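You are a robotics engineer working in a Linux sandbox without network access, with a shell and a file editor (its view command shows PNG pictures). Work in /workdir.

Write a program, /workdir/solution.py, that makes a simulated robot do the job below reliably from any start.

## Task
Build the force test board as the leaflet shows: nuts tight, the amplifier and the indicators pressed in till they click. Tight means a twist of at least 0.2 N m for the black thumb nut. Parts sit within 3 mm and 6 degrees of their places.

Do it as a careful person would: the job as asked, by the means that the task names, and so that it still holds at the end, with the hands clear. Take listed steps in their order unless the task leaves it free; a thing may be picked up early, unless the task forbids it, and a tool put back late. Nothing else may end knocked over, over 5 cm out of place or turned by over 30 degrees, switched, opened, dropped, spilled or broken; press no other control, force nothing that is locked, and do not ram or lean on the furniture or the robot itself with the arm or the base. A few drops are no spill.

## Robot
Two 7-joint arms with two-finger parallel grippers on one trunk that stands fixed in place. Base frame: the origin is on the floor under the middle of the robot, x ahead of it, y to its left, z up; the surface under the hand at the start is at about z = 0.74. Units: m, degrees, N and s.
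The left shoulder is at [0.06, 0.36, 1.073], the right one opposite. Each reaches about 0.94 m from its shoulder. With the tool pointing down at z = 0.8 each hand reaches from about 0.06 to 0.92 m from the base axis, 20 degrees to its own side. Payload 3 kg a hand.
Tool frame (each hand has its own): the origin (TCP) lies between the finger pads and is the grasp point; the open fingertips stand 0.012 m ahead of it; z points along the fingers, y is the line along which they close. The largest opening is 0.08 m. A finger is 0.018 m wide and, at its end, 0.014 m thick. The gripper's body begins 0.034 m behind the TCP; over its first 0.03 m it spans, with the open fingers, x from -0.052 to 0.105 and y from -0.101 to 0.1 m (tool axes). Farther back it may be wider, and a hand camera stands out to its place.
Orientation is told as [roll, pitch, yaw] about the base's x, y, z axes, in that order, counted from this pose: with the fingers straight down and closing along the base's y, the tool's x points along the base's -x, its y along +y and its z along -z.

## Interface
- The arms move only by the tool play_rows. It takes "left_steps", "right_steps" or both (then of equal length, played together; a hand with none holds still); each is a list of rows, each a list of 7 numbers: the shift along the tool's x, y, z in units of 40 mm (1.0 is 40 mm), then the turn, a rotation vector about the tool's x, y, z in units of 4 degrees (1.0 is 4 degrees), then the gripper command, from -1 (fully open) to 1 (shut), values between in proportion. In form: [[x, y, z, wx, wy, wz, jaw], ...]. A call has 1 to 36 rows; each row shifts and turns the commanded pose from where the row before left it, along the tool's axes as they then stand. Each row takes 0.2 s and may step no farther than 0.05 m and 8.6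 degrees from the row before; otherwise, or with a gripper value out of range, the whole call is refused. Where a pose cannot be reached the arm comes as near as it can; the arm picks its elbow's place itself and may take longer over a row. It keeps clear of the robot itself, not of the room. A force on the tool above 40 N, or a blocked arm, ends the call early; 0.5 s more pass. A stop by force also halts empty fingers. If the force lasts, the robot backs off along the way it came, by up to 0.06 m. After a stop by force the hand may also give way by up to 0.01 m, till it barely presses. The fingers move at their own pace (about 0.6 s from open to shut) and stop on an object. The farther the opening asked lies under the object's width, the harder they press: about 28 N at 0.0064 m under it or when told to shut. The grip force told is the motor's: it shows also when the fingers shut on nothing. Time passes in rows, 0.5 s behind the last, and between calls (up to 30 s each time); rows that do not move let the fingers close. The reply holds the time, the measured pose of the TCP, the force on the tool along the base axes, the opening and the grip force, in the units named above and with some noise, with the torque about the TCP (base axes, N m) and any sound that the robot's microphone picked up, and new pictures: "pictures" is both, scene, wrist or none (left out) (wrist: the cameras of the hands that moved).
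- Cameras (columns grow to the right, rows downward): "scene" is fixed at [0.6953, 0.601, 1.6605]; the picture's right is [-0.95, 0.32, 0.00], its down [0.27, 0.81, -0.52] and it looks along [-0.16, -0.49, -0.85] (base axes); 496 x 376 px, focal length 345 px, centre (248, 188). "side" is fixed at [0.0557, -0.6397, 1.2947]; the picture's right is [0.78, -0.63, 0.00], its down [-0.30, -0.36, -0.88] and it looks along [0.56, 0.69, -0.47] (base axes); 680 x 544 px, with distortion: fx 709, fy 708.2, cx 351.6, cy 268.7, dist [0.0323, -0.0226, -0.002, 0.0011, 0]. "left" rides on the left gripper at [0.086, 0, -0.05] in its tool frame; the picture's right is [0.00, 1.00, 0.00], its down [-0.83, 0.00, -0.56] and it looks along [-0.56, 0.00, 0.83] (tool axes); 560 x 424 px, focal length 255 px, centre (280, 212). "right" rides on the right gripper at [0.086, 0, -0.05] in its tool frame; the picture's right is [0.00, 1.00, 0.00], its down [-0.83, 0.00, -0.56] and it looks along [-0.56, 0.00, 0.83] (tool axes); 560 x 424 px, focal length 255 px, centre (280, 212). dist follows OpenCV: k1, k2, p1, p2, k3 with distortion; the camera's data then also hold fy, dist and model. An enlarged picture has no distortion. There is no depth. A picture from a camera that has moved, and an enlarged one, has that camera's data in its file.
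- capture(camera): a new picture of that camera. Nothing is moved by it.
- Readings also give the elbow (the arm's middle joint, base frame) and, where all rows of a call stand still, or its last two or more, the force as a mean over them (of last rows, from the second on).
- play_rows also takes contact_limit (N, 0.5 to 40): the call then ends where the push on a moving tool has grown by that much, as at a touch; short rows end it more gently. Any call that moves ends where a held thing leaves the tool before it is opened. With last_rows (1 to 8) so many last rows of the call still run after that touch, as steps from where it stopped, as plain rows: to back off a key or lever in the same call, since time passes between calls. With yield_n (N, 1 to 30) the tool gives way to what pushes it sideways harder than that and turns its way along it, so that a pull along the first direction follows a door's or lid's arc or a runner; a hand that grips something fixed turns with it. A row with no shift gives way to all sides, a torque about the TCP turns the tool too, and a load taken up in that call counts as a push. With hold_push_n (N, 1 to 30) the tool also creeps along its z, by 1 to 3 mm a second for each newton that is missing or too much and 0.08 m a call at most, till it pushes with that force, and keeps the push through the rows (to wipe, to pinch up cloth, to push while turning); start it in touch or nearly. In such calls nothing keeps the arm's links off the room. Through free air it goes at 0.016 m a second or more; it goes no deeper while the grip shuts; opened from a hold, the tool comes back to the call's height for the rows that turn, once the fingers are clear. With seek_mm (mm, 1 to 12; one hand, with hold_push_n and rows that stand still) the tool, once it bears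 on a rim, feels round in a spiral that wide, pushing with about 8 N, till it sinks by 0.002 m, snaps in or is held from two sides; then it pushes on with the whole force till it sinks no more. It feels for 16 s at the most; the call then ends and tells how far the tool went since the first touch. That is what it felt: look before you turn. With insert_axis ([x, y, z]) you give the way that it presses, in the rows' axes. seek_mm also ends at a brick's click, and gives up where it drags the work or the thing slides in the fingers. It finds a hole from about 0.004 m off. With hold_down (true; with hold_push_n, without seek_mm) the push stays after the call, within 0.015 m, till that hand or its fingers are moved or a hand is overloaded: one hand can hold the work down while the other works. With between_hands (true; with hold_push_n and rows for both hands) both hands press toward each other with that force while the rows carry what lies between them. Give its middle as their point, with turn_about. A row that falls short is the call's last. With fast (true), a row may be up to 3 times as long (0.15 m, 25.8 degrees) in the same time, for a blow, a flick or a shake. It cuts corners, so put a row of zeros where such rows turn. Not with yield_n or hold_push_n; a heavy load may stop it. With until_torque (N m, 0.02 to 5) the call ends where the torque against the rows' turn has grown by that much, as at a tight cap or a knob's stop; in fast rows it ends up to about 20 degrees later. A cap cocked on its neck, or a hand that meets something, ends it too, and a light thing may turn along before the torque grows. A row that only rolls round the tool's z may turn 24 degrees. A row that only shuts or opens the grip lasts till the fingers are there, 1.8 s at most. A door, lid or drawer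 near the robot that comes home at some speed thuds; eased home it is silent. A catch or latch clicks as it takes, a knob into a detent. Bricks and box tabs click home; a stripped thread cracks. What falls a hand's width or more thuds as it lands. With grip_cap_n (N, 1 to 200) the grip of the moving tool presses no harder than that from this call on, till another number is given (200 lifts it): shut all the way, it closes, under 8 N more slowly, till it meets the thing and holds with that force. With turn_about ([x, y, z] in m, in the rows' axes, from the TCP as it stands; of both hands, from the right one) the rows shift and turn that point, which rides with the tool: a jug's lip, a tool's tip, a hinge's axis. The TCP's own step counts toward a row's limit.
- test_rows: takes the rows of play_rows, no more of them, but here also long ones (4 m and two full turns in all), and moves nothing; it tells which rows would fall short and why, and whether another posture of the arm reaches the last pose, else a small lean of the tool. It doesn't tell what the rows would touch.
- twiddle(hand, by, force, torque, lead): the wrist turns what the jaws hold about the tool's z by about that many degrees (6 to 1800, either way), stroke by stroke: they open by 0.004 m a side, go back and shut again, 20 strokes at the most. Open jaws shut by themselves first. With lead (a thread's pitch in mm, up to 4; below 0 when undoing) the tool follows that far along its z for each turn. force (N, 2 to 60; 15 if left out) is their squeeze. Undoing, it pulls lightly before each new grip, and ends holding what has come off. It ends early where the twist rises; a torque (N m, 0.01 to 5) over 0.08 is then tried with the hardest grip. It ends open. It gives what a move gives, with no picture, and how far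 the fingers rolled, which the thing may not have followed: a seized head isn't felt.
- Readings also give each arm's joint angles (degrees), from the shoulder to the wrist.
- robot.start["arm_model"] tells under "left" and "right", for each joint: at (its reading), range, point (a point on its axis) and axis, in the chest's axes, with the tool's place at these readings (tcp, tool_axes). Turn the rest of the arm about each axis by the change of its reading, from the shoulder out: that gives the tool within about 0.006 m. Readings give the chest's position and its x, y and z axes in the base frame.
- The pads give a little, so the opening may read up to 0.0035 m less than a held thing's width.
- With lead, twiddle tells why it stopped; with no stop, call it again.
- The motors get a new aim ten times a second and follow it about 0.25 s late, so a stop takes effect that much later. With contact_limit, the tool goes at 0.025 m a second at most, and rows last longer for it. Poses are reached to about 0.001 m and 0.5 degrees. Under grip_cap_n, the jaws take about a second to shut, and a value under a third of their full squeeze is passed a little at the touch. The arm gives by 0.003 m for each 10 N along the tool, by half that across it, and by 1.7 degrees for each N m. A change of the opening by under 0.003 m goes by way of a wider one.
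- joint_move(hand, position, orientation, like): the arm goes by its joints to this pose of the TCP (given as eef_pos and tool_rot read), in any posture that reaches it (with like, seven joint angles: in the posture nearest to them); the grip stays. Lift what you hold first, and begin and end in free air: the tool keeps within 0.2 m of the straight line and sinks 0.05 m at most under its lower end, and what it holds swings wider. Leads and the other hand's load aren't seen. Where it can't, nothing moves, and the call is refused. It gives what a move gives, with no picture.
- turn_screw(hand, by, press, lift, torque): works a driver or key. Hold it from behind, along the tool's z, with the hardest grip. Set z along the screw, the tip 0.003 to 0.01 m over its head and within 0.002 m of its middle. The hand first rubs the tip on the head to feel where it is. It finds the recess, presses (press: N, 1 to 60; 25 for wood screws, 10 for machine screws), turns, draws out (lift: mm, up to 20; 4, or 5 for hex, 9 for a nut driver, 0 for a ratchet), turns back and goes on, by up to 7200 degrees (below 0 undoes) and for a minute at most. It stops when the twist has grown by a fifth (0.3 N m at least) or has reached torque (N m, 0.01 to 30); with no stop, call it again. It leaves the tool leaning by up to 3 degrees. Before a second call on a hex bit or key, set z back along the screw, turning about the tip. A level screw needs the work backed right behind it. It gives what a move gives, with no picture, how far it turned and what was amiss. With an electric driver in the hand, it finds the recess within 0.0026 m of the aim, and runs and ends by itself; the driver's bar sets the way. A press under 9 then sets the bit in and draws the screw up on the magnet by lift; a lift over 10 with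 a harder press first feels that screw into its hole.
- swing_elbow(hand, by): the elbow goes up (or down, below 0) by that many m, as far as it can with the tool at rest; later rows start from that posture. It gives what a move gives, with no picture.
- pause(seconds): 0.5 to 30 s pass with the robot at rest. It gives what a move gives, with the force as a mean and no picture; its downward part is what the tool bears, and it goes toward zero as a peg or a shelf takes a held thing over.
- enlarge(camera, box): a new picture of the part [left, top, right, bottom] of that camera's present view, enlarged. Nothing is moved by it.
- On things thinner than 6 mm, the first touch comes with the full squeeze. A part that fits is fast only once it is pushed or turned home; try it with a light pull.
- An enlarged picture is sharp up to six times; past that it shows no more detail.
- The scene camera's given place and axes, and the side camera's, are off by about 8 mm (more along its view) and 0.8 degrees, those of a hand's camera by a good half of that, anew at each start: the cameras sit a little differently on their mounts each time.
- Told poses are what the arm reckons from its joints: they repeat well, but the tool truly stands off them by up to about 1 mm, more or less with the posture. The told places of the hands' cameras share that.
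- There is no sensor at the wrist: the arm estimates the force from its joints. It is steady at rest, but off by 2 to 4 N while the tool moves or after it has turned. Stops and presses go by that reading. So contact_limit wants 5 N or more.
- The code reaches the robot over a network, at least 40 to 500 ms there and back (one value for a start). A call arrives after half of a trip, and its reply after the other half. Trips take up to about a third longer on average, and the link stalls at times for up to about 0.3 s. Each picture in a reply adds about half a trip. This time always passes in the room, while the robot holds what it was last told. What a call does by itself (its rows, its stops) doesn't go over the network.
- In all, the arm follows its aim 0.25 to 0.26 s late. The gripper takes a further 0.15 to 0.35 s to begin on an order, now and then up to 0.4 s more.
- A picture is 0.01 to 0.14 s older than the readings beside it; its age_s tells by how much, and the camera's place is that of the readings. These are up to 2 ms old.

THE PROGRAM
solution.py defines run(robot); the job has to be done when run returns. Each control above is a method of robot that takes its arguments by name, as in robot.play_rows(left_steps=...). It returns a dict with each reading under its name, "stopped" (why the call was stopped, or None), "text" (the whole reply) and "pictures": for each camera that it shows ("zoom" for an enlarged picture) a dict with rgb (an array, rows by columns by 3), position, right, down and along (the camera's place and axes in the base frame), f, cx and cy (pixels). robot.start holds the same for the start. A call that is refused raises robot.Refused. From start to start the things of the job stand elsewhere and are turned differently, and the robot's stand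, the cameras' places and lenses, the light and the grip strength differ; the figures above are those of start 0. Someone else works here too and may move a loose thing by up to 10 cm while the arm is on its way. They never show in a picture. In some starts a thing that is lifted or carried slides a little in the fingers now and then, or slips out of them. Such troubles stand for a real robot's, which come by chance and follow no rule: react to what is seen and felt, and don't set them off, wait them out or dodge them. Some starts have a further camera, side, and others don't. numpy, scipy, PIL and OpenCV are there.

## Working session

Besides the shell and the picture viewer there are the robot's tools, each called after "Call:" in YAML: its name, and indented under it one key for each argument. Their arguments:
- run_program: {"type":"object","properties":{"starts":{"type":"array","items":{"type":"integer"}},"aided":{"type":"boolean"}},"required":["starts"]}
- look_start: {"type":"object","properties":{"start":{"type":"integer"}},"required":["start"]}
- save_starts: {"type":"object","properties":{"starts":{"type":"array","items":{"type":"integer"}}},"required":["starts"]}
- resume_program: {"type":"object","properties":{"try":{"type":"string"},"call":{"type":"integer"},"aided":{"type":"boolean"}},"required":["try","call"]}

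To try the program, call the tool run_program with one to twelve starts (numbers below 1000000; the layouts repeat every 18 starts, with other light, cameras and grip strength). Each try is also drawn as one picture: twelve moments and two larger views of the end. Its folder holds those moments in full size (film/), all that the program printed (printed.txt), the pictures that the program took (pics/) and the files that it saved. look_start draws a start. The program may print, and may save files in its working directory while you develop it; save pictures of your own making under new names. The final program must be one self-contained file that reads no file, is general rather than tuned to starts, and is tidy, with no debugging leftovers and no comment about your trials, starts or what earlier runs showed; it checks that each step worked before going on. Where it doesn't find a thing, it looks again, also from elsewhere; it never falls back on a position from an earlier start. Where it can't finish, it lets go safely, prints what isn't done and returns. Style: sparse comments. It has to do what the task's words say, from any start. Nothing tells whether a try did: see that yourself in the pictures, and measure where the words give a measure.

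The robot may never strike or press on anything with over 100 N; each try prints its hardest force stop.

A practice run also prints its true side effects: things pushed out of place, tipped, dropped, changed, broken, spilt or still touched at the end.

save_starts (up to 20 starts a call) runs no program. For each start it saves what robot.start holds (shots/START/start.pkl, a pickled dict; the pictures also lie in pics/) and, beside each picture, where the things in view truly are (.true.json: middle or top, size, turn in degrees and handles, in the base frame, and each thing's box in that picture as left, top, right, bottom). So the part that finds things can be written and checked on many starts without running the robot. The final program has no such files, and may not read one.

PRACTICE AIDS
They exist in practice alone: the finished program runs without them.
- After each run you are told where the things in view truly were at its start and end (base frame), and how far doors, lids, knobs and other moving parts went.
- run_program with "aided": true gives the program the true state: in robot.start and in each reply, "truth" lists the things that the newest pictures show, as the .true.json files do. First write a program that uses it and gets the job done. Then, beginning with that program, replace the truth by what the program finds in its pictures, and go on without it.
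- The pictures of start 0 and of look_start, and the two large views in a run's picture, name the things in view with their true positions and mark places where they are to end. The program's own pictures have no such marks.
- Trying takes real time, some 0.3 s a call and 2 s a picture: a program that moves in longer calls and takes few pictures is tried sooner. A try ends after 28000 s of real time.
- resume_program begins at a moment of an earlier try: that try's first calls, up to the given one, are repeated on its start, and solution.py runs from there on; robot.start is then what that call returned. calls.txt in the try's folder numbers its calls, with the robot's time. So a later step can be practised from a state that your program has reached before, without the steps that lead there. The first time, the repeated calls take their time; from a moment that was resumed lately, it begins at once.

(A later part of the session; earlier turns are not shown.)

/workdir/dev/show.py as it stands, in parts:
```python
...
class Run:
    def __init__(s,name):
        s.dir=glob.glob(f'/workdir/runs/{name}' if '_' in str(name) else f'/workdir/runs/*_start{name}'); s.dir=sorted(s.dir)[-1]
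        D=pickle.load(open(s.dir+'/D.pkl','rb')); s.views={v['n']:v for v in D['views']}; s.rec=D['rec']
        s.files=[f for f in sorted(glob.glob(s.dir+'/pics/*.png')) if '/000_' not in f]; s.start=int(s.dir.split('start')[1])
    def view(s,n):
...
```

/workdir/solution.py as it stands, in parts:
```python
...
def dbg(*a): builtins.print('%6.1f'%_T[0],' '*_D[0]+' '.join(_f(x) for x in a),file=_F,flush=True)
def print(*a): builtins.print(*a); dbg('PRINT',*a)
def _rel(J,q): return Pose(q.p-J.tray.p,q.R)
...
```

Call:
run_program:
  starts: [55,56,57,58,59,60,61,62]

```text
start 55: the program ran to its end; ended at 1828 s after 1010 calls; force stops 0; side effects: none; picture: runs/013_start55/film.png
truly, at the start (base frame, m): rubber damper middle [0.698, 0.269, 0.755], turned -19.0 degrees; load cell middle [0.731, 0.491, 0.758], turned -139.0 degrees; brass spacer middle [0.658, 0.396, 0.754], turned -132.0 degrees; rubber damper middle [0.548, 0.148, 0.752], turned -77.0 degrees; load cell middle [0.831, 0.355, 0.753], turned 47.0 degrees; brass spacer middle [0.856, 0.498, 0.744], turned -6.0 degrees; white lamp panel middle [0.765, 0.105, 0.766], turned -90.0 degrees; black thumb nut middle [0.809, -0.183, 0.757], turned 115.0 degrees; black thumb nut middle [0.588, -0.197, 0.757], turned 121.0 degrees; green amplifier middle [0.692, -0.317, 0.752], turned -138.0 degrees; red indicator middle [0.537, -0.264, 0.751], turned -119.0 degrees; red indicator middle [0.586, -0.34, 0.747], turned 179.0 degrees; green indicator middle [0.563, -0.033, 0.761], turned -30.0 degrees; red indicator middle [0.827, 0.16, 0.747], turned -91.0 degrees; red indicator middle [0.797, -0.326, 0.751], turned -127.0 degrees; force board base middle [0.64, 0.105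, 0.786], turned -90.0 degrees
truly, at the end (base frame, m): rubber damper middle [0.64, 0.01, 0.767], turned -46.0 degrees; load cell middle [0.64, 0.201, 0.78], turned 172.0 degrees; brass spacer middle [0.64, 0.2, 0.792], turned -160.0 degrees; rubber damper middle [0.64, 0.2, 0.767], turned -60.0 degrees; load cell middle [0.641, 0.01, 0.78], turned 0.0 degrees; brass spacer middle [0.64, 0.011, 0.792], turned 53.0 degrees; white lamp panel middle [0.641, 0.104, 0.809], turned -90.0 degrees; black thumb nut middle [0.809, -0.183, 0.757], turned 115.0 degrees; black thumb nut middle [0.588, -0.197, 0.757], turned 121.0 degrees; green amplifier middle [0.64, 0.105, 0.776], turned 90.0 degrees; red indicator middle [0.537, -0.264, 0.751], turned -119.0 degrees; red indicator middle [0.586, -0.34, 0.747], turned 179.0 degrees; green indicator middle [0.563, -0.033, 0.761], turned -30.0 degrees; red indicator middle [0.827, 0.16, 0.747], turned -91.0 degrees; red indicator middle [0.797, -0.326, 0.751], turned -127.0 degrees
trying again: the rubber damper isn't where it was seen
trying again: the hand was stopped on its way
trying again: the panel isn't home
trying again: the panel isn't home
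trying again: the panel isn't home
trying again: the panel isn't home
trying again: the panel isn't home
trying again: the panel isn't home
trying again: the panel isn't home
trying again: the panel isn't home
trying again: the panel isn't home
trying again: the panel isn't home
trying again: the panel isn't home
trying again: the panel isn't home
trying again: the panel isn't home
trying again: the panel isn't home
Stopped: gave up on the panel. Not done: panel, thumb nut, thumb nut, green indicator, red indicator, red indicator, red indicator, red indicator.

start 56: the program ran to its end; ended at 496 s after 269 calls; force stops 0; side effects: none; picture: runs/013_start56/film.png
truly, at the start (base frame, m): rubber damper middle [0.512, 0.27, 0.745], turned -45.0 degrees; load cell middle [0.804, 0.139, 0.758], turned -104.0 degrees; brass spacer middle [0.478, 0.207, 0.744], turned 5.0 degrees; rubber damper middle [0.686, 0.189, 0.755], turned -75.0 degrees; load cell middle [0.833, 0.233, 0.748], turned -167.0 degrees; brass spacer middle [0.59, 0.043, 0.754], turned -149.0 degrees; white lamp panel middle [0.765, -0.145, 0.766], turned -90.0 degrees; black thumb nut middle [0.826, -0.164, 0.749], turned 152.0 degrees; black thumb nut middle [0.568, -0.542, 0.752], turned 158.0 degrees; green amplifier middle [0.545, -0.462, 0.758], turned 132.0 degrees; red indicator middle [0.499, -0.359, 0.747], turned -95.0 degrees; red indicator middle [0.674, -0.593, 0.747], turned -165.0 degrees; green indicator middle [0.577, -0.238, 0.761], turned -56.0 degrees; red indicator middle [0.689, -0.417, 0.761], turned -116.0 degrees; red indicator middle [0.831, -0.228, 0.751], turned 149.0 degrees; force board base middle [0.64, -0.145, 0.786], turned -90.0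 degrees
truly, at the end (base frame, m): rubber damper middle [0.64, -0.24, 0.767], turned -106.0 degrees; load cell middle [0.64, -0.05, 0.78], turned -105.0 degrees; brass spacer middle [0.478, 0.207, 0.744], turned 5.0 degrees; rubber damper middle [0.64, -0.049, 0.767], turned -104.0 degrees; load cell middle [0.641, -0.24, 0.78], turned 141.0 degrees; brass spacer middle [0.59, 0.043, 0.754], turned -149.0 degrees; white lamp panel middle [0.765, -0.145, 0.766], turned -90.0 degrees; black thumb nut middle [0.826, -0.164, 0.749], turned 152.0 degrees; black thumb nut middle [0.568, -0.542, 0.752], turned 158.0 degrees; green amplifier middle [0.64, -0.145, 0.776], turned 90.0 degrees; red indicator middle [0.499, -0.359, 0.747], turned -95.0 degrees; red indicator middle [0.674, -0.593, 0.747], turned -165.0 degrees; green indicator middle [0.577, -0.238, 0.761], turned -56.0 degrees; red indicator middle [0.689, -0.417, 0.761], turned -116.0 degrees; force board base middle [0.64, -0.145, 0.786], turned -90.0 degrees; force board kit board middle [0.685, -0.145, 0.751], turned -90.0 degrees
trying again: the rubber damper isn't where it was seen
trying again: the rubber damper has moved
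trying again: the rubber damper isn't where it was seen
trying again: the hand didn't get there
trying again: the load cell isn't where it was seen
trying again: the load cell isn't where it was seen
trying again: no place to look from
trying again: no place to look from
trying again: no place to look from
trying again: no place to look from
trying again: no place to look from
trying again: no place to look from
trying again: no place to look from
trying again: no place to look from
trying again: no place to look from
trying again: no place to look from
trying again: no place to look from
trying again: no place to look from
trying again: no place to look from
trying again: no place to look from
trying again: no place to look from
trying again: no place to look from
Stopped: gave up on the load cell. Not done: load cell, brass spacer, brass spacer, panel, thumb nut, thumb nut, green indicator, red indicator, red indicator, red indicator, red indicator.

start 57: the program ran to its end; ended at 2495 s after 782 calls; force stops 0; side effects: none; picture: runs/013_start57/film.png
truly, at the start (base frame, m): rubber damper middle [0.542, 0.353, 0.751], turned -178.0 degrees; load cell middle [0.631, 0.294, 0.758], turned 14.0 degrees; brass spacer middle [0.673, 0.364, 0.754], turned -108.0 degrees; rubber damper middle [0.784, 0.39, 0.755], turned -151.0 degrees; load cell middle [0.537, 0.09, 0.748], turned 38.0 degrees; brass spacer middle [0.76, 0.453, 0.75], turned 135.0 degrees; white lamp panel middle [0.765, 0.055, 0.766], turned -90.0 degrees; black thumb nut middle [0.78, -0.268, 0.757], turned 80.0 degrees; black thumb nut middle [0.809, -0.331, 0.757], turned 65.0 degrees; green amplifier middle [0.589, -0.178, 0.762], turned -86.0 degrees;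 red indicator middle [0.713, -0.04, 0.761], turned 146.0 degrees; red indicator middle [0.693, -0.223, 0.761], turned -143.0 degrees; green indicator middle [0.672, -0.162, 0.761], turned -99.0 degrees; red indicator middle [0.702, -0.003, 0.761], turned 176.0 degrees; red indicator middle [0.827, -0.179, 0.751], turned -136.0 degrees; force board base middle [0.64, 0.055, 0.786], turned -90.0 degrees
truly, at the end (base frame, m): rubber damper middle [0.641, 0.149, 0.767], turned -150.0 degrees; load cell middle [0.64, 0.149, 0.78], turned 23.0 degrees; brass spacer middle [0.639, -0.04, 0.792], turned -127.0 degrees; rubber damper middle [0.639, -0.041, 0.767], turned -117.0 degrees; load cell middle [0.64, -0.04, 0.78], turned 63.0 degrees; brass spacer middle [0.641, 0.149, 0.792], turned -141.0 degrees; white lamp panel middle [0.64, 0.054, 0.801], turned -91.0 degrees; black thumb nut middle [0.639, -0.041, 0.812], turned 66.0 degrees; black thumb nut middle [0.64, 0.149, 0.813], turned -85.0 degrees; green amplifier middle [0.64, 0.054, 0.776], turned -90.0 degrees; red indicator middle [0.628, 0.001, 0.809], turned 128.0 degrees; red indicator middle [0.652, 0.027, 0.809], turned -104.0 degrees; green indicator middle [0.628, 0.055, 0.809], turned 74.0 degrees; red indicator middle [0.629, 0.109, 0.809], turned -97.0 degrees; red indicator middle [0.652, 0.081, 0.809], turned -132.0 degrees
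trying again: the green indicator isn't home
trying again: no room for the fingers round the green indicator
trying again: the green indicator has moved
trying again: no room for the fingers round the green indicator
trying again: no room for the fingers round the green indicator
trying again: the green indicator has moved
trying again: no room for the fingers round the green indicator
trying again: no room for the fingers round the green indicator
trying again: the green indicator has moved
trying again: no room for the fingers round the green indicator
trying again: the green indicator has moved
trying again: the green indicator has moved
trying again: the green indicator has moved
trying again: no room for the fingers round the green indicator
trying again: no room for the fingers round the green indicator
trying again: no room for the fingers round the green indicator
trying again: no room for the fingers round the green indicator
trying again: the green indicator has moved
The board is built.

start 58: the program ran to its end; ended at 575 s after 296 calls; force stops 0; side effects: none; picture: runs/013_start58/film.png
truly, at the start (base frame, m): rubber damper middle [0.581, 0.217, 0.755], turned -99.0 degrees; load cell middle [0.746, 0.451, 0.756], turned -25.0 degrees; brass spacer middle [0.811, 0.387, 0.754], turned -81.0 degrees; rubber damper middle [0.765, 0.304, 0.755], turned -147.0 degrees; load cell middle [0.579, 0.277, 0.758], turned 170.0 degrees; brass spacer middle [0.597, 0.499, 0.744], turned 104.0 degrees; white lamp panel middle [0.765, 0.055, 0.766], turned -90.0 degrees; black thumb nut middle [0.855, -0.249, 0.747], turned 130.0 degrees; black thumb nut middle [0.71, -0.157, 0.757], turned 146.0 degrees; green amplifier middle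 [0.639, -0.37, 0.752], turned -167.0 degrees; red indicator middle [0.825, 0.06, 0.751], turned 145.0 degrees; red indicator middle [0.697, -0.213, 0.761], turned 146.0 degrees; green indicator middle [0.557, -0.111, 0.761], turned -156.0 degrees; red indicator middle [0.449, 0.081, 0.747], turned -91.0 degrees; red indicator middle [0.499, -0.321, 0.747], turned 86.0 degrees; force board base middle [0.64, 0.055, 0.786], turned -90.0 degrees
truly, at the end (base frame, m): rubber damper middle [0.581, 0.217, 0.755], turned -99.0 degrees; load cell middle [0.746, 0.451, 0.756], turned -25.0 degrees; brass spacer middle [0.811, 0.387, 0.754], turned -81.0 degrees; rubber damper middle [0.64, 0.15, 0.767], turned -132.0 degrees; load cell middle [0.579, 0.277, 0.758], turned 170.0 degrees; brass spacer middle [0.597, 0.499, 0.744], turned 104.0 degrees; white lamp panel middle [0.765, 0.055, 0.766], turned -90.0 degrees; black thumb nut middle [0.855, -0.249, 0.747], turned 130.0 degrees; black thumb nut middle [0.71, -0.157, 0.757], turned 146.0 degrees; green amplifier middle [0.64, 0.055, 0.776], turned -90.0 degrees; red indicator middle [0.825, 0.06, 0.751], turned 145.0 degrees; red indicator middle [0.697, -0.213, 0.761], turned 146.0 degrees; green indicator middle [0.557, -0.111, 0.761], turned -156.0 degrees; red indicator middle [0.449, 0.081, 0.747], turned -91.0 degrees; red indicator middle [0.499, -0.321, 0.747], turned 86.0 degrees
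trying again: the rubber damper isn't where it was seen
trying again: the rubber damper isn't where it was seen
trying again: the rubber damper isn't where it was seen
trying again: the rubber damper isn't where it was seen
trying again: the rubber damper isn't where it was seen
trying again: the rubber damper isn't where it was seen
trying again: the rubber damper isn't where it was seen
trying again: the rubber damper isn't where it was seen
trying again: the rubber damper isn't where it was seen
trying again: the rubber damper isn't where it was seen
trying again: the rubber damper isn't where it was seen
trying again: the rubber damper isn't where it was seen
trying again: the rubber damper isn't where it was seen
trying again: the rubber damper isn't where it was seen
trying again: the rubber damper isn't where it was seen
Stopped: gave up on the rubber damper. Not done: rubber damper, load cell, load cell, brass spacer, brass spacer, panel, thumb nut, thumb nut, green indicator, red indicator, red indicator, red indicator, red indicator.

start 59: the program ran to its end; ended at 636 s after 376 calls; force stops 0; side effects: none; picture: runs/013_start59/film.png
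truly, at the start (base frame, m): rubber damper middle [0.74, 0.418, 0.755], turned 97.0 degrees; load cell middle [0.64, 0.601, 0.756], turned -152.0 degrees; brass spacer middle [0.819, 0.632, 0.744], turned 30.0 degrees; rubber damper middle [0.568, 0.287, 0.755], turned 91.0 degrees; load cell middle [0.55, 0.451, 0.756], turned -92.0 degrees; brass spacer middle [0.725, 0.198, 0.754], turned -168.0 degrees; white lamp panel middle [0.765, 0.205, 0.766], turned -90.0 degrees; black thumb nut middle [0.531, 0.103, 0.747], turned 44.0 degrees; black thumb nut middle [0.851, -0.178, 0.747], turned 144.0 degrees; green amplifier middle [0.596, 0.027, 0.762], turned -117.0 degrees; red indicator middle [0.644, -0.235, 0.751], turned 21.0 degrees; red indicator middle [0.596, -0.154, 0.761], turned 172.0 degrees; green indicator middle [0.713, -0.001, 0.761], turned 27.0 degrees; red indicator middle [0.76, -0.108, 0.761], turned -102.0 degrees; red indicator middle [0.609, -0.199, 0.751], turned 46.0 degrees; force board base middle [0.64, 0.205, 0.786], turned -90.0 degrees
truly, at the end (base frame, m): rubber damper middle [0.64, 0.3, 0.767], turned 98.0 degrees; load cell middle [0.64, 0.3, 0.78], turned -148.0 degrees; brass spacer middle [0.64, 0.3, 0.792], turned 82.0 degrees; rubber damper middle [0.639, 0.11, 0.767], turned 73.0 degrees; load cell middle [0.638, 0.11, 0.78], turned -138.0 degrees; brass spacer middle [0.639, 0.11, 0.792], turned -164.0 degrees; white lamp panel middle [0.64, 0.204, 0.801], turned -90.0 degrees; black thumb nut middle [0.639, 0.11, 0.815], turned -16.0 degrees; black thumb nut middle [0.851, -0.178, 0.747], turned 144.0 degrees; green amplifier middle [0.639, 0.205, 0.776], turned -90.0 degrees; red indicator middle [0.644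, -0.235, 0.751], turned 21.0 degrees; red indicator middle [0.596, -0.154, 0.761], turned 172.0 degrees; green indicator middle [0.713, -0.001, 0.761], turned 27.0 degrees; red indicator middle [0.76, -0.108, 0.761], turned -102.0 degrees; red indicator middle [0.609, -0.199, 0.751], turned 46.0 degrees; force board base middle [0.639, 0.205, 0.786], turned -90.0 degrees
trying again: the hand didn't get there
trying again: no place to look from
trying again: no place to look from
trying again: no place to look from
trying again: no place to look from
trying again: no place to look from
trying again: no place to look from
trying again: no place to look from
trying again: no place to look from
trying again: no place to look from
trying again: no place to look from
trying again: no place to look from
trying again: no place to look from
trying again: no place to look from
trying again: no place to look from
trying again: no place to look from
trying again: no place to look from
trying again: no place to look from
trying again: no place to look from
trying again: no place to look from
Stopped: gave up on the thumb nut. Not done: thumb nut, thumb nut, green indicator, red indicator, red indicator, red indicator, red indicator.

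start 60: the program ran to its end; ended at 2510 s after 758 calls; force stops 0; side effects: none; picture: runs/013_start60/film.png
truly, at the start (base frame, m): rubber damper middle [0.716, 0.208, 0.755], turned 87.0 degrees; load cell middle [0.679, 0.368, 0.758], turned -19.0 degrees; brass spacer middle [0.566, 0.411, 0.754], turned -39.0 degrees; rubber damper middle [0.774, 0.253, 0.755], turned 178.0 degrees; load cell middle [0.743, 0.515, 0.748], turned -99.0 degrees; brass spacer middle [0.531, 0.167, 0.744], turned -128.0 degrees; white lamp panel middle [0.765, 0.105, 0.766], turned -90.0 degrees; black thumb nut middle [0.531, -0.006, 0.747], turned 29.0 degrees; black thumb nut middle [0.781, -0.331, 0.747], turned 122.0 degrees; green amplifier middle [0.553, -0.159, 0.757], turned 12.0 degrees; red indicator middle [0.795, -0.227, 0.761], turned 134.0 degrees; red indicator middle [0.65, -0.317, 0.751], turned -57.0 degrees; green indicator middle [0.829, -0.157, 0.751], turned 133.0 degrees; red indicator middle [0.847, 0.09, 0.751], turned 35.0 degrees; red indicator middle [0.736, -0.256, 0.761], turned -38.0 degrees; force board base middle [0.64, 0.105, 0.786], turned -90.0 degrees
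truly, at the end (base frame, m): rubber damper middle [0.638, 0.2, 0.767], turned 82.0 degrees; load cell middle [0.639, 0.2, 0.78], turned -39.0 degrees; brass spacer middle [0.639, 0.009, 0.792], turned -50.0 degrees; rubber damper middle [0.639, 0.01, 0.767], turned 141.0 degrees; load cell middle [0.639, 0.01, 0.78], turned -72.0 degrees; brass spacer middle [0.639, 0.2, 0.792], turned -112.0 degrees; white lamp panel middle [0.639, 0.104, 0.801], turned -90.0 degrees; black thumb nut middle [0.639, 0.01, 0.812], turned 93.0 degrees; black thumb nut middle [0.639, 0.2, 0.812], turned -163.0 degrees; green amplifier middle [0.639, 0.105, 0.776], turned 90.0 degrees; red indicator middle [0.651, 0.077, 0.809], turned 122.0 degrees; red indicator middle [0.651, 0.131, 0.809], turned 72.0 degrees; green indicator middle [0.627, 0.104, 0.809], turned 119.0 degrees; red indicator middle [0.627, 0.158, 0.809], turned -133.0 degrees; red indicator middle [0.627, 0.05, 0.809], turned 2.0 degrees
trying again: the thumb nut isn't home
trying again: the thumb nut isn't where it was seen
trying again: the thumb nut isn't where it was seen
trying again: the thumb nut isn't where it was seen
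trying again: no room for the fingers round the red indicator
trying again: the red indicator isn't where it was seen
trying again: the red indicator has moved
trying again: the red indicator isn't where it was seen
trying again: no room for the fingers round the red indicator
trying again: no room for the fingers round the red indicator
trying again: no room for the fingers round the red indicator
trying again: no room for the fingers round the red indicator
trying again: no room for the fingers round the red indicator
trying again: no room for the fingers round the red indicator
trying again: no room for the fingers round the red indicator
trying again: no room for the fingers round the red indicator
trying again: no room for the fingers round the red indicator
The board is built.

start 61: the program ran to its end; ended at 515 s after 202 calls; force stops 0; side effects: none; picture: runs/013_start61/film.png
truly, at the start (base frame, m): rubber damper middle [0.564, 0.523, 0.755], turned 165.0 degrees; load cell middle [0.637, 0.403, 0.758], turned 132.0 degrees; brass spacer middle [0.494, 0.359, 0.752], turned -93.0 degrees; rubber damper middle [0.494, 0.422, 0.751], turned 129.0 degrees; load cell middle [0.721, 0.54, 0.758], turned -23.0 degrees; brass spacer middle [0.839, 0.503, 0.744], turned 105.0 degrees; white lamp panel middle [0.715, 0.155, 0.766], turned -90.0 degrees; black thumb nut middle [0.614, -0.227, 0.757], turned 90.0 degrees; black thumb nut middle [0.517, -0.122, 0.757], turned -131.0 degrees; green amplifier middle [0.758, -0.064, 0.758], turned -1.0 degrees; red indicator middle [0.627, -0.069, 0.761], turned -134.0 degrees; red indicator middle [0.784, -0.138, 0.751], turned 130.0 degrees; green indicator middle [0.78, 0.008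, 0.747], turned 143.0 degrees; red indicator middle [0.724, -0.249, 0.751], turned 18.0 degrees; red indicator middle [0.635, -0.279, 0.751], turned 46.0 degrees; force board base middle [0.59, 0.155, 0.786], turned -90.0 degrees
truly, at the end (base frame, m): rubber damper middle [0.564, 0.523, 0.755], turned 165.0 degrees; load cell middle [0.637, 0.403, 0.758], turned 132.0 degrees; brass spacer middle [0.494, 0.359, 0.752], turned -93.0 degrees; rubber damper middle [0.494, 0.422, 0.751], turned 129.0 degrees; load cell middle [0.721, 0.54, 0.758], turned -23.0 degrees; brass spacer middle [0.839, 0.503, 0.744], turned 105.0 degrees; white lamp panel middle [0.715, 0.155, 0.766], turned -90.0 degrees; black thumb nut middle [0.614, -0.227, 0.757], turned 90.0 degrees; black thumb nut middle [0.517, -0.122, 0.757], turned -131.0 degrees; green amplifier middle [0.758, -0.063, 0.758], turned -1.0 degrees; red indicator middle [0.627, -0.069, 0.761], turned -134.0 degrees; red indicator middle [0.784, -0.138, 0.751], turned 130.0 degrees; green indicator middle [0.78, 0.008, 0.747], turned 143.0 degrees; red indicator middle [0.724, -0.249, 0.751], turned 18.0 degrees; red indicator middle [0.635, -0.279, 0.751], turned 46.0 degrees
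trying again: no room to let go of the amplifier as it is held
trying again: no room for the fingers round the amplifier
trying again: no room for the fingers round the amplifier
trying again: no room for the fingers round the amplifier
trying again: no room for the fingers round the amplifier
trying again: no room for the fingers round the amplifier
trying again: no room for the fingers round the amplifier
trying again: no room for the fingers round the amplifier
trying again: no room for the fingers round the amplifier
trying again: no room for the fingers round the amplifier
trying again: no room for the fingers round the amplifier
trying again: no room for the fingers round the amplifier
trying again: no room for the fingers round the amplifier
trying again: no room for the fingers round the amplifier
Stopped: gave up on the amplifier. Not done: amplifier, rubber damper, rubber damper, load cell, load cell, brass spacer, brass spacer, panel, thumb nut, thumb nut, green indicator, red indicator, red indicator, red indicator, red indicator.

start 62: the program ran to its end; ended at 1672 s after 651 calls; force stops 0; side effects: none; picture: runs/013_start62/film.png
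truly, at the start (base frame, m): rubber damper middle [0.759, 0.333, 0.755], turned 34.0 degrees; load cell middle [0.668, 0.503, 0.755], turned -115.0 degrees; brass spacer middle [0.644, 0.434, 0.754], turned 41.0 degrees; rubber damper middle [0.668, 0.147, 0.755], turned 1.0 degrees; load cell middle [0.643, 0.385, 0.758], turned 177.0 degrees; brass spacer middle [0.556, 0.267, 0.754], turned -11.0 degrees; white lamp panel middle [0.715, 0.105, 0.766], turned -90.0 degrees; black thumb nut middle [0.779, -0.296, 0.747], turned -161.0 degrees; black thumb nut middle [0.626, -0.135, 0.757], turned -179.0 degrees; green amplifier middle [0.512, -0.068, 0.762], turned 60.0 degrees; red indicator middle [0.637, -0.087, 0.761], turned -89.0 degrees; red indicator middle [0.689, -0.336, 0.747], turned -152.0 degrees; green indicator middle [0.633, -0.332, 0.751], turned 14.0 degrees; red indicator middle [0.529, 0.094, 0.761], turned 168.0 degrees; red indicator middle [0.538, -0.279, 0.761], turned -92.0 degrees; force board base middle [0.59, 0.105, 0.786], turned -90.0 degrees
truly, at the end (base frame, m): rubber damper middle [0.589, 0.01, 0.767], turned 7.0 degrees; load cell middle [0.589, 0.009, 0.78], turned -164.0 degrees; brass spacer middle [0.589, 0.01, 0.792], turned -59.0 degrees; rubber damper middle [0.591, 0.199, 0.767], turned 11.0 degrees; load cell middle [0.591, 0.2, 0.78], turned 158.0 degrees; brass spacer middle [0.591, 0.2, 0.792], turned -112.0 degrees; white lamp panel middle [0.59, 0.105, 0.801], turned -90.0 degrees; black thumb nut middle [0.59, 0.199, 0.813], turned 102.0 degrees; black thumb nut middle [0.589, 0.009, 0.812], turned -139.0 degrees; green amplifier middle [0.59, 0.104, 0.776], turned 90.0 degrees; red indicator middle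 [0.602, 0.078, 0.809], turned 22.0 degrees; red indicator middle [0.602, 0.132, 0.809], turned 129.0 degrees; green indicator middle [0.578, 0.105, 0.809], turned 124.0 degrees; red indicator middle [0.578, 0.159, 0.809], turned 154.0 degrees; red indicator middle [0.578, 0.051, 0.809], turned -56.0 degrees
trying again: the hand was stopped on its way
trying again: the green indicator isn't home
trying again: the red indicator has moved
trying again: the red indicator has moved
trying again: the red indicator has moved
trying again: the red indicator has moved
trying again: the red indicator has moved
trying again: the red indicator has moved
trying again: the red indicator has moved
trying again: no room to let go of the red indicator as it is held
The board is built.
```

```bash
cd /workdir; sed -i "s/^def print(\*a): builtins.print(\*a); dbg('PRINT',\*a)/def print(*a):\n    if not a[0].startswith('trying'): builtins.print(*a)\n    dbg('PRINT',*a)/" dev/wrap.py; grep -A2 "^Mem" tmp/mem.txt | sed -n '30,36p'; for s in 55 56 59; do echo "== $s"; tail -1 runs/013_start$s/log.txt; done; echo; grep -n -m1 -B8 -A12 "gauge panel" runs/013_start55/log.txt | cut -c1-230; grep -m1 -B4 -A3 "go FAILED" runs/013_start55/log.txt | cut -c1-300; echo == 56;  grep -m3 -B3 -A2 "go FAILED" runs/013_start56/log.txt | cut -c1-300; echo == 59; grep -m2 -B7 -A2 "go FAILED" runs/013_start59/log.txt | cut -c1-300
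```

```text
 07:13:35 up  2:39,  0 users,  load average: 0.03, 0.08, 0.21
  RSS %CPU CMD
--
Mem:            3984        1370        2431          13         404        2614
 07:13:55 up  2:39,  0 users,  load average: 0.57, 0.19, 0.25
  RSS %CPU CMD
--
== 55
1828.0 END cpu 504.1 MB 281
== 56
 495.7 END cpu 120.5 MB 370
== 59
 636.1 END cpu 98.47 MB 420

100- 411.5 INSPECT panel ([124.6 0.0 5.0] t0 h0 y0) s1.00 -> panel ([126.0 -0.0 5.8] t0 h166 y0) s0.85 [76, 77] 
101- 415.7  board pic[78, 79] s0.68 d[-0.4 -1.1 -0.7] 0.1deg [0.4 -0.5 0.4] -0.02
102- 415.7  plan left w55 pitch0 at [-0.0 -0.0 6.0] tilt0 yaw-90 to ([0.8 0.6 45.0] t0 h165 y0) strain 0.3 crowd 1.1
103- 425.8  pick pic[80] s0.82 d[-0.5 1.4 -0.2] 0.2deg w54.9 
104- 427.8  hand pic[81] s0.82 d[0.0 -0.7 -0.7] 0.1deg | other s0.83 moved [-0.7 0.0 0.7] 0.1deg
105- 427.8  lined [640.7 105.8 808.3] tilt0 yaw-90 lift 0.5 i 0
106- 434.2    > l [640.9 105.4 815.3] F [0.1, 0.3, 1.0] Tz0.020 w54.9 stopped in row 14 (left hand): TOUCH
107- 434.2  let go [640.9 105.4 815.3] w54.9 click False
108: 438.4  gauge panel 0 pic[82] s0.85 d[0.2 -0.6 7.2] 0.2deg h 7.2
109- 438.4  press
110- 443.8    > l [640.6 104.8 825.1] F [-0.7, 0.0, 0.5] Tz-0.050 w0.0 stopped in row 15 (left hand): TOUCH
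111- 446.5  gauge panel 0 pic[83] s0.64 d[0.8 -0.4 6.9] 0.7deg h 6.9
112- 446.5  press
113- 451.1    > l [640.4 105.6 824.9] F [0.0, -0.1, 1.4] Tz0.090 w0.0 stopped in row 16 (left hand): TOUCH
114- 453.9  gauge panel 0 pic[84] s0.64 d[0.7 -0.5 7.2] 0.8deg h 7.2
115- 453.9  press
116- 458.5    > l [641.3 104.8 825.0] F [-1.3, -1.3, 2.0] Tz0.130 w0.0 stopped in row 15 (left hand): TOUCH
117- 461.2  gauge panel 0 pic[85] s0.63 d[0.8 -0.5 7.0] 0.8deg h 7.0
118- 461.2  press
119- 465.8    > l [641.0 105.9 825.1] F [-0.3, 0.6, 1.0] Tz0.080 w0.0 stopped in row 15 (left hand): TOUCH
120- 467.3 NOT FAST panel 0 the panel isn't home
 259.2 INSPECT load cell ([191.1 250.7 -9.5] t16 h-6 y174) s0.45 -> load cell ([191.0 250.4 -8.7] t19 h1 y-179) s0.86 [52, 53, 54] 
 259.2  plan left w34 pitch-30 at [0.0 -0.0 7.5] tilt11 yaw1 to ([0.2 -94.5 54.9] t0 h120 y-0) strain 0.1 crowd 0.1
 273.2  pick pic[55] s0.79 d[-0.3 -0.1 0.0] 0.1deg w33.1 
 276.3    > l [719.4 154.7 834.0] F [2.2, 0.4, 1.1] Tz0.170 w0.0 stopped in row 12 (left hand): the held thing left the tool; the commanded pose is now the measured one
 276.3  go FAILED left the hand was stopped on its way ([643.3 13.8 858.5] t150 h-135 y45) at ([719.4 154.7 834.0] t166 h-121 y102) strain 0 [0.87, 30.72, 66.03, -127.58] [-13.3, 50.4, 34.5, 88.6, -15.5, 52.5, -57.8]
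 276.3  lined the hand was stopped on its way
 276.3 PRINT trying again: the hand was stopped on its way
 284.5 stock [56, 57, 58] panp 124,0 t0 1.00; indr 157,-431 t0 0.90; indr -53,-448 t67 0.83; spab 18,291 t0 0.82; nutt -52,-302 t0 0.81; indr -102,-368 t12 0.78; indg -77,-138 t0 0.68; cell 102,109 t0 0.65; damr -6,128 t74 0.63; indr 191,55 t77 0.57; nutt 168,-288 t0 0.54; spab 216,394 t0 0.47; nutt
== 56
 316.7  lined [641.4 -240.9 791.0] tilt19 yaw-45 lift 8.5 i 0
 325.7  let go [641.8 -240.7 800.8] w33.0 click False
 330.5    > l [641.5 -240.1 853.8] F [3.2, 3.6, 0.4] Tz0.090 w42.0 left hand out of reach, approached as far as the arm can: row 4 (row 4: the arm is stretched; short by 0.003 m and 5.0 degrees)
 330.5  go FAILED left the hand didn't get there ([640.5 -240.1 867.2] t180 h0 y180) at ([641.5 -240.1 853.8] t172 h-45 y161) strain inf [1.04, 0.0, 78.0, 45.94] [44.1, 76.5, 6.1, 28.8, -6.5, 66.6, 27.8]
 330.5 NOT FAST load cell 0 the hand didn't get there
 330.5 PRINT trying again: the hand didn't get there
--
 483.4 INSPECT load cell ([-236.5 518.2 311.2] t66 h-45 y135) s0.49 -> [] no place to look from
 483.4 PRINT trying again: no place to look from
 495.7 stock [101, 102, 103] panp 124,0 t0 1.00; indr 34,-449 t90 0.92; spab -49,187 t0 0.90; indr 48,-271 t0 0.88; spab -162,352 t0 0.87; indg -62,-93 t0 0.82; indr 191,-83 t17 0.75; indr -141,-214 t90 0.73; indg -66,-109 t90 0.67; nutt -72,-396 t54 0.62; damr -16,497 t27 0.59; nutt 4,388 t90 0.55;
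 495.7  go FAILED left no free way for the hand ([359.7 500.1 1102.9] t180 h0 y180) at ([504.8 163.3 1007.9] t180 h-60 y-15) strain 0 [0.47, 0.0, 69.82, -25.02] [11.1, -6.0, 12.7, 135.4, 1.8, 50.4, -172.5]
 495.7  go FAILED left no free way for the hand ([359.7 500.1 1102.9] t180 h0 y180) at ([504.8 163.3 1007.9] t180 h-60 y-15) strain 0 [0.47, 0.0, 69.82, -25.02] [11.1, -6.0, 12.7, 135.4, 1.8, 50.4, -172.5]
 495.7 INSPECT load cell ([-39.5 81.8 -6.1] t34 h-0 y180) s0.53 -> [] no place to look from
 495.7 PRINT trying again: no place to look from
== 59
 407.1    > l [638.7 110.1 836.6] F [1.1, 1.2, -2.9] Tz-0.080 w26.4 stopped in row 6 (left hand): TOUCH
 419.2    > l [638.0 110.1 827.3] F [-0.4, 1.9, -0.3] Tz-0.010 w26.2 the left tool went since the first touch: [-0.0004, -0.0003, -0.0004] | stopped in row 2 (left hand): it sank and bears again, or is held from two sides; the commanded pose is now the measured one
 419.2  let go [638.0 110.1 827.3] w26.2 click False
 423.1  board pic[84] s0.85 d[-0.6 -0.6 0.0] 0.1deg [-1.2 -1.4 -0.9] -0.04
 423.1  gauge thumb nut 0 pic[84] s0.69 d[-0.3 0.7 6.9] 0.3deg h 6.9
 495.5    > l [639.0 110.2 822.4] F [-7.1, -4.5, -2.4] Tz0.370 w41.5 fingers rolled: 1150.0 | strokes: 7
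 498.8    > l [640.2 110.7 863.9] F [-6.8, -1.8, -2.4] Tz0.270 w41.5 left hand out of reach, approached as far as the arm can: row 4 (row 4: joint 7 at its end (1 is at the shoulder); short by 0.0 m and 8.0 degrees)
 498.8  go FAILED left the hand didn't get there ([639.7 109.2 864.6] t180 h0 y-135) at ([640.2 110.7 863.9] t180 h88 y-92) strain 2 [0.76, 0.0, 41.26, 68.4] [-39.0, 85.4, 86.8, 102.9, -86.4, 86.3, -208.8]
 498.8 NOT FAST thumb nut 0 the hand didn't get there
 498.8 PRINT trying again: the hand didn't get there
 500.0    > l [638.8 111.6 864.7] F [-6.3, -4.2, -2.6] Tz0.170 w41.5 left hand out of reach, approached as far as the arm can: row 1 (row 1: joint 7 at its end (1 is at the shoulder); short by 0.043 m and 7.0 degrees)
 500.0  go FAILED left the hand didn't get there ([359.9 500.2 1102.8] t180 h0 y180) at ([638.8 111.6 864.7] t180 h88 y-92) strain 2 [0.47, 0.0, 69.82, -25.02] [-39.5, 90.3, 90.1, 103.3, -90.4, 90.5, -208.6]
 501.1    > l [637.8 112.3 864.8] F [-7.1, -3.6, -2.4] Tz0.150 w41.5 left hand out of reach, approached as far as the arm can: row 1 (row 1: joint 7 at its end (1 is at the shoulder); short by 0.043 m and 7.0 degrees)
 501.1  go FAILED left the hand didn't get there ([359.9 500.2 1102.8] t180 h0 y180) at ([637.8 112.3 864.8] t180 h88 y-92) strain 4 [0.47, 0.0, 69.82, -25.02] [-39.7, 88.0, 88.7, 103.5, -88.6, 88.6, -208.6]
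```

```bash
cd /workdir && echo == 58; grep -E "INSPECT|PRINT|pick|DONE" runs/013_start58/log.txt | sed -n '1,16p' | cut -c1-250; grep -m1 stock runs/013_start58/log.txt; echo == 61; sed -n '5,16p' runs/013_start61/log.txt | cut -c1-250; echo == 57; grep -n -A24 -m1 "INSPECT green" runs/013_start57/log.txt | cut -c1-220 | grep -v stock; python3 dev/show.py r55 81 82 83 r58 $(grep -E "INSPECT rubber" runs/013_start58/log.txt | sed -n '2p' | grep -o '\[[0-9]*, [0-9]*[], ]' | tr -d '[],')
```

```text
== 58
 105.4 INSPECT amplifier ([-0.9 -425.0 -7.7] t0 h137 y103) s0.79 -> amplifier ([-0.5 -425.3 -10.2] t0 h-66 y103) s0.82 green indicator ([9.3 -423.3 -16.5] t90 h14 y20) s0.22 [25, 26] 
 118.3  pick pic[27] s0.79 d[-1.2 -0.3 -0.0] 0.2deg w51.5 
 143.5 DONE amplifier 0 
 154.2 INSPECT rubber damper ([125.2 249.6 -5.7] t0 h-9 y171) s0.89 -> rubber damper ([124.2 249.2 -5.7] t0 h153 y17) s0.00 thumb nut ([125.3 236.8 3.5] t90 h-93 y-96) s0.22 [31, 32] the rubber damper isn't where it was seen
 154.2 PRINT trying again: the rubber damper isn't where it was seen
 169.3 INSPECT rubber damper ([124.7 249.6 -5.7] t0 h-45 y133) s0.92 -> rubber damper ([124.6 249.7 -5.7] t0 h-111 y76) s0.91 thumb nut ([124.6 249.7 -7.9] t0 h-174 y29) s0.00 [36, 37] 
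 181.3  pick pic[38] s0.91 d[-0.4 0.2 -0.0] 0.0deg w36.5 
 198.2 DONE rubber damper 1 
 202.4 INSPECT rubber damper ([-59.1 162.0 -5.7] t0 h-98 y77) s0.80 -> rubber damper ([-59.2 162.8 -5.7] t0 h-146 y28) s0.00 thumb nut ([-47.8 166.0 -2.9] t62 h15 y-165) s0.00 [41, 42] the rubber damper isn't where it was seen
 202.4 PRINT trying again: the rubber damper isn't where it was seen
 224.3 INSPECT rubber damper ([-59.0 162.6 -5.7] t0 h-2 y158) s0.89 -> rubber damper ([-59.1 162.7 -5.7] t0 h-138 y37) s0.00 thumb nut ([-47.8 166.1 -2.6] t61 h15 y-165) s0.00 [46, 47] the rubber damper isn't where it was seen
 224.3 PRINT trying again: the rubber damper isn't where it was seen
 246.8 INSPECT rubber damper ([-58.9 162.4 -5.7] t0 h-15 y150) s0.87 -> rubber damper ([-59.1 162.7 -5.7] t0 h-138 y26) s0.00 thumb nut ([-59.2 162.6 -8.6] t0 h78 y-117) s0.00 [51, 52, 53] the rubber damper isn't where it was seen
 246.8 PRINT trying again: the rubber damper isn't where it was seen
 279.3 INSPECT rubber damper ([211.8 -307.4 -8.6] t20 h-55 y125) s0.66 -> rubber damper ([213.6 -304.8 -10.8] t23 h59 y-121) s0.29 thumb nut ([214.8 -303.6 -13.4] t0 h-31 y101) s0.83 [57, 58] 
 294.0 INSPECT rubber damper ([-31.3 24.1 21.4] t49 h8 y-172) s0.38 -> rubber damper ([-34.0 24.5 17.4] t90 h180 y-174) s0.00 thumb nut ([-34.3 20.5 16.3] t90 h3 y4) s0.00 [59, 60, 61] the rubber damper isn't where it was seen
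  81.4 stock [7, 8, 9, 10, 11, 12, 19, 20, 21, 22, 23, 24] panp 124,0 t0 1.00; damr 125,249 t0 0.89; indr 57,-268 t0 0.85; damr -59,161 t0 0.80; ampa 0,-425 t0 0.79; nutt 70,-212 t0 0.78; indr 185,5 t0 0.77; cell -61,222 t0 0.74; spab 170,332 t0 0.69; spab -43,444 t0 0.69; indr -190,25 t90 0.69; indg -83,-166 t0 0.69; cell 106,396 t33 0.63; indr -141,-376 t90 0.58; nutt 216,-304 t0 0.50; damr -9,-3 t99 0.47; damr 22,-486 t90 0.25
== 61
  99.5 INSPECT amplifier ([167.7 -219.6 -4.5] t16 h-2 y90) s0.61 -> amplifier ([168.0 -220.0 -3.2] t18 h-5 y90) s0.74 green indicator ([154.0 -227.4 -5.4] t66 h-178 y2) s0.30 [25, 26] 
  99.5  plan right w52 pitch37 at [-10.4 -0.0 15.2] tilt42 yaw-96 to ([-0.0 0.0 19.0] t0 h146 y0) strain 1.2 crowd 0.9
 113.6  pick pic[27] s0.68 d[-0.1 0.7 0.0] 0.7deg w51.4 
 123.8  hand pic[28] s0.76 d[0.1 0.2 0.3] 1.8deg | other s0.83 moved [-0.6 -0.3 0.5] 3.3deg
 123.8  board pic[28] s0.79 d[-0.0 -0.5 0.1] 0.2deg [-0.0 -0.5 0.1] -0.19
 123.8  lined no room to let go of the amplifier as it is held
 134.5  hand pic[29] s0.67 d[0.1 1.8 0.1] 0.2deg | other s0.67 moved [1.4 0.0 1.0] 0.2deg
 134.5  lined [764.2 -67.0 774.5] tilt42 yaw-97 lift 0.0 i 0
 138.8    > r [764.1 -66.9 776.6] F [-1.1, -2.0, -0.5] Tz0.020 w51.1 stopped in row 3 (right hand): TOUCH
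 138.8  let go [764.1 -66.9 776.6] w51.1 click False
 142.1 PRINT trying again: no room to let go of the amplifier as it is held
 146.1 INSPECT amplifier ([167.9 -219.3 -3.2] t18 h-5 y-91) s0.90 -> amplifier ([168.5 -219.3 -4.0] t19 h5 y89) s0.76 green indicator ([162.4 -223.5 -0.3] t26 h-146 y34) s0.23 [30, 31] 
== 57
184:1490.6 INSPECT green indicator ([32.2 -217.2 0.8] t0 h127 y-42) s0.81 -> amplifier ([26.1 -218.4 -2.9] t106 h-119 y142) s0.00 green indicator ([32.0 -217.8 0.8] t0 h-157 y-15) s0.93 [112, 113] 
185-1490.6  plan right w14 pitch0 at [-0.0 -0.0 7.2] tilt0 yaw-30 to ([-12.3 -1.0 51.8] t0 h-118 y-1) strain 0.0 crowd 0.0
186-1503.3  pick pic[114] s0.79 d[-0.8 0.2 -0.0] 0.0deg w12.8 
187-1506.5  hand pic[115] s0.55 d[0.3 -0.3 -0.3] 0.0deg | other s0.65 moved [-7.0 0.4 4.0] 23.0deg
188-1506.5  board pic[115] s0.84 d[0.1 0.0 -0.1] 0.0deg [-0.2 -1.1 -0.8] -0.69
189-1509.2  hand pic[116] s0.61 d[-0.0 0.1 -0.1] 0.4deg | other s0.65 moved [0.1 0.0 0.1] 0.4deg
190-1509.2  board pic[116] s0.90 d[0.0 -0.1 -0.2] 0.1deg [-0.1 -1.1 -1.0] -0.74
191-1509.2  lined [617.9 56.7 816.0] tilt23 yaw-16 lift 6.5 i 0
192-1514.9  let go [617.8 56.6 822.5] w12.8 click False
193-1520.2  board pic[117] s0.88 d[-0.2 0.0 0.0] 0.0deg [-0.3 -1.1 -0.9] -0.70
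194-1520.2  gauge green indicator 0 pic[117] s0.13 d[-0.1 0.1 5.6] 0.0deg h None
195-1523.6  board pic[118] s0.89 d[-0.0 -0.4 0.2] 0.1deg [-0.4 -1.5 -0.8] -0.76
196-1523.6  gauge green indicator 0 pic[118] s0.14 d[0.1 0.1 5.1] 0.1deg h None
197-1523.6 NOT FAST green indicator 0 the green indicator isn't home
198-1523.6 PRINT trying again: the green indicator isn't home
200-1556.2 INSPECT green indicator ([-52.8 0.6 -3.3] t90 h-5 y166) s0.59 -> amplifier ([-53.4 -0.3 -4.1] t54 h-154 y-12) s0.00 green indicator ([-52.7 1.0 -4.9] t90 h-4 y-1) s0.76 [122, 123] 
201-1556.2 PRINT trying again: no room for the fingers round the green indicator
203-1591.6 INSPECT green indicator ([-53.5 0.9 -3.3] t90 h-4 y-121) s0.59 -> amplifier ([-52.6 -0.0 -5.1] t45 h-138 y-3) s0.00 green indicator ([-52.8 1.0 -3.3] t90 h-4 y2) s0.77 [127, 128] 
204-1591.6  plan right w14 pitch105 at [2.8 -0.0 10.2] tilt15 yaw176 to ([-62.0 -200.0 -3.3] t90 h-150 y-150) strain 0.4 crowd 2.5
205-1614.2  pick pic[129] s0.33 d[0.8 -0.2 0.0] 0.1deg w22.8 the green indicator has moved
206-1614.2 PRINT trying again: the green indicator has moved
208-1646.6 INSPECT green indicator ([-53.2 0.8 -3.3] t90 h-4 y178) s0.61 -> amplifier ([-54.5 1.1 -3.3] t53 h151 y-173) s0.00 green indicator ([-52.7 1.0 -5.0] t90 h-4 y171) s0.77 [133, 134] 
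```

View /workdir/tmp/m.png

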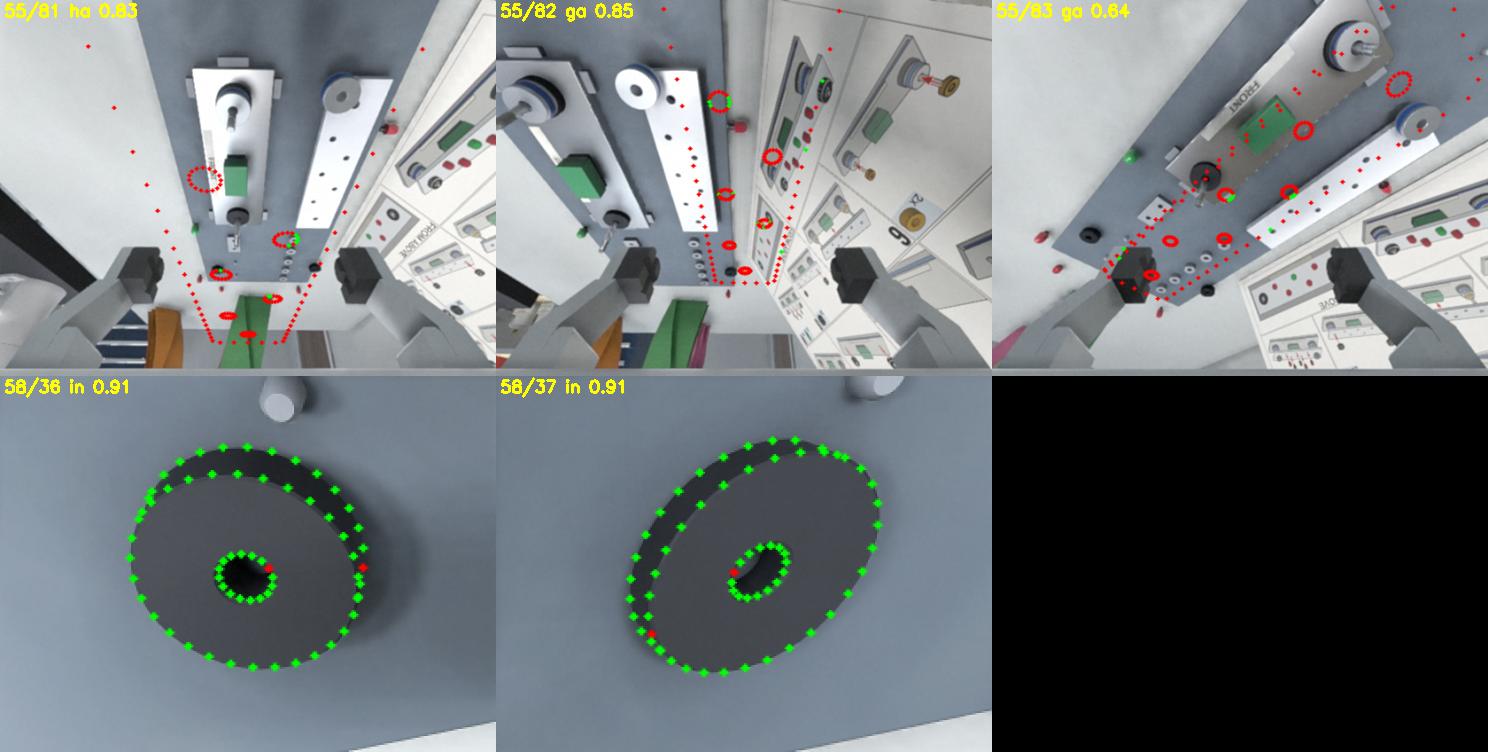

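```bash
cd /workdir && sed -i "s#s.files=\[f for f in sorted(glob.glob(s.dir+'/pics/\*.png')) if '/000_' not in f\]#s.files=[f for f in sorted(glob.glob(s.dir+'/pics/*.png'),key=lambda f:int(os.path.basename(f).split('_')[0])) if '/000_' not in f]#" dev/show.py && rm tmp/m.png && python3 dev/show.py r55 82! 83! 84! r57 115 116 129 && grep -h "PRINT trying again: the.*stopped" -B3 runs/013_start62/log.txt | cut -c1-200 | head -3; grep -B12 -m1 "NOT FAST green" runs/013_start62/log.txt | cut -c1-200; echo == 60;  grep -B22 -m1 "NOT FAST thumb" runs/013_start60/log.txt | cut -c1-200 | grep -v board
```

```text
 233.6    > l [590.8 200.8 858.5] F [1.2, 0.4, -1.7] Tz0.030 w0.0 stopped in row 9 (left hand): the held thing left the tool; the commanded pose is now the measured one
 233.6  go FAILED left the hand was stopped on its way ([590.8 201.5 859.2] t180 h-122 y-135) at ([590.8 200.8 858.5] t180 h45 y-135) strain 0.005647 [0.65, 0.03, 33.42, 61.65] [53.5, 25.1, -36.0, 125
 233.6  lined the hand was stopped on its way
1072.0  hand pic[108] s0.73 d[-0.5 0.0 0.1] 1.7deg | other s0.84 moved [0.6 -0.0 -3.3] 35.9deg
1072.0  board pic[108] s0.84 d[-0.1 0.0 -0.1] 0.0deg [-0.2 -1.1 -0.1] -0.33
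1074.7  hand pic[109] s0.70 d[0.1 -0.1 -0.2] 0.6deg | other s0.73 moved [-0.1 0.0 0.2] 0.6deg
1074.7  board pic[109] s0.94 d[0.3 -0.0 0.2] 0.0deg [0.1 -1.1 0.2] -0.34
1074.7  lined [573.4 106.1 814.6] tilt72 yaw165 lift 5.5 i 0
1080.0    > r [573.8 106.1 823.1] F [-1.4, -0.6, 0.8] Tz0.080 w13.0 stopped in row 5 (right hand): TOUCH
1097.4    > r [575.3 106.9 817.7] F [-1.4, -3.4, 5.4] Tz0.130 w13.2 the right tool went since the first touch: [0.0014, 0.0005, -0.0051]
1097.4  let go [575.3 106.9 817.7] w13.2 click False
1104.0  board pic[110] s0.83 d[-0.2 -0.4 -0.2] 0.0deg [-0.1 -1.6 -0.1] -0.36
1104.0  gauge green indicator 0 pic[110] s0.34 d[0.2 0.5 2.9] 0.1deg h None
1107.2  board pic[111] s0.89 d[-0.2 0.3 0.0] 0.0deg [-0.2 -1.2 -0.1] -0.36
1107.2  gauge green indicator 0 pic[111] s0.17 d[-0.3 -0.1 5.2] 0.1deg h None
1107.2 NOT FAST green indicator 0 the green indicator isn't home
== 60
1332.4    > r [640.0 198.7 819.3] F [3.3, 4.1, -0.1] Tz-0.020 w26.0 stopped in row 3 (right hand): the torque grew by the amount asked; the commanded pose is now the measured one
1333.8  tight? False
1400.1    > r [639.4 197.7 826.2] F [0.0, 1.5, -0.7] Tz0.230 w41.0 fingers rolled: 381.0 | strokes: 7
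1405.7  gauge thumb nut 1 pic[88] s0.57 d[0.1 0.2 -0.2] 0.2deg h -0.2
1419.5    > r [638.6 198.8 819.8] F [1.2, 2.1, -0.1] Tz-0.100 w26.0 stopped in row 17 (right hand): the torque grew by the amount asked; the commanded pose is now the measured one
1420.9  tight? False
1480.7    > r [640.2 199.0 821.6] F [3.6, 2.5, 0.1] Tz0.180 w41.1 fingers rolled: 520.0 | strokes: 6
1487.2  gauge thumb nut 1 pic[89] s0.60 d[0.1 0.3 -0.1] 0.2deg h -0.1
1505.0  tight? False
1571.8    > r [638.7 197.9 821.8] F [-3.6, -1.0, -3.2] Tz-0.110 w41.5 fingers rolled: 581.0 | strokes: 6
1576.6  gauge thumb nut 1 pic[90] s0.56 d[-0.0 0.1 -0.2] 0.2deg h -0.2
1585.1    > r [638.7 198.6 819.2] F [-1.9, -1.3, 1.3] Tz0.000 w26.0 stopped in row 3 (right hand): the torque grew by the amount asked; the commanded pose is now the measured one
1586.5  tight? False
1655.0    > r [637.5 198.9 822.4] F [-1.4, -1.2, -0.8] Tz0.060 w41.2 fingers rolled: 827.0 | strokes: 6
1658.4  gauge thumb nut 1 pic[91] s0.60 d[-0.1 0.2 0.1] 0.1deg h 0.1
1666.8    > r [638.8 198.9 820.2] F [0.9, 2.7, 0.5] Tz0.040 w25.9 stopped in row 3 (right hand): the torque grew by the amount asked; the commanded pose is now the measured one
1668.1  tight? False
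1737.4    > r [638.2 198.4 820.4] F [0.0, -0.5, -0.4] Tz-0.160 w41.3 fingers rolled: 298.0 | strokes: 8
1739.2 NOT FAST thumb nut 1 the thumb nut isn't home
```

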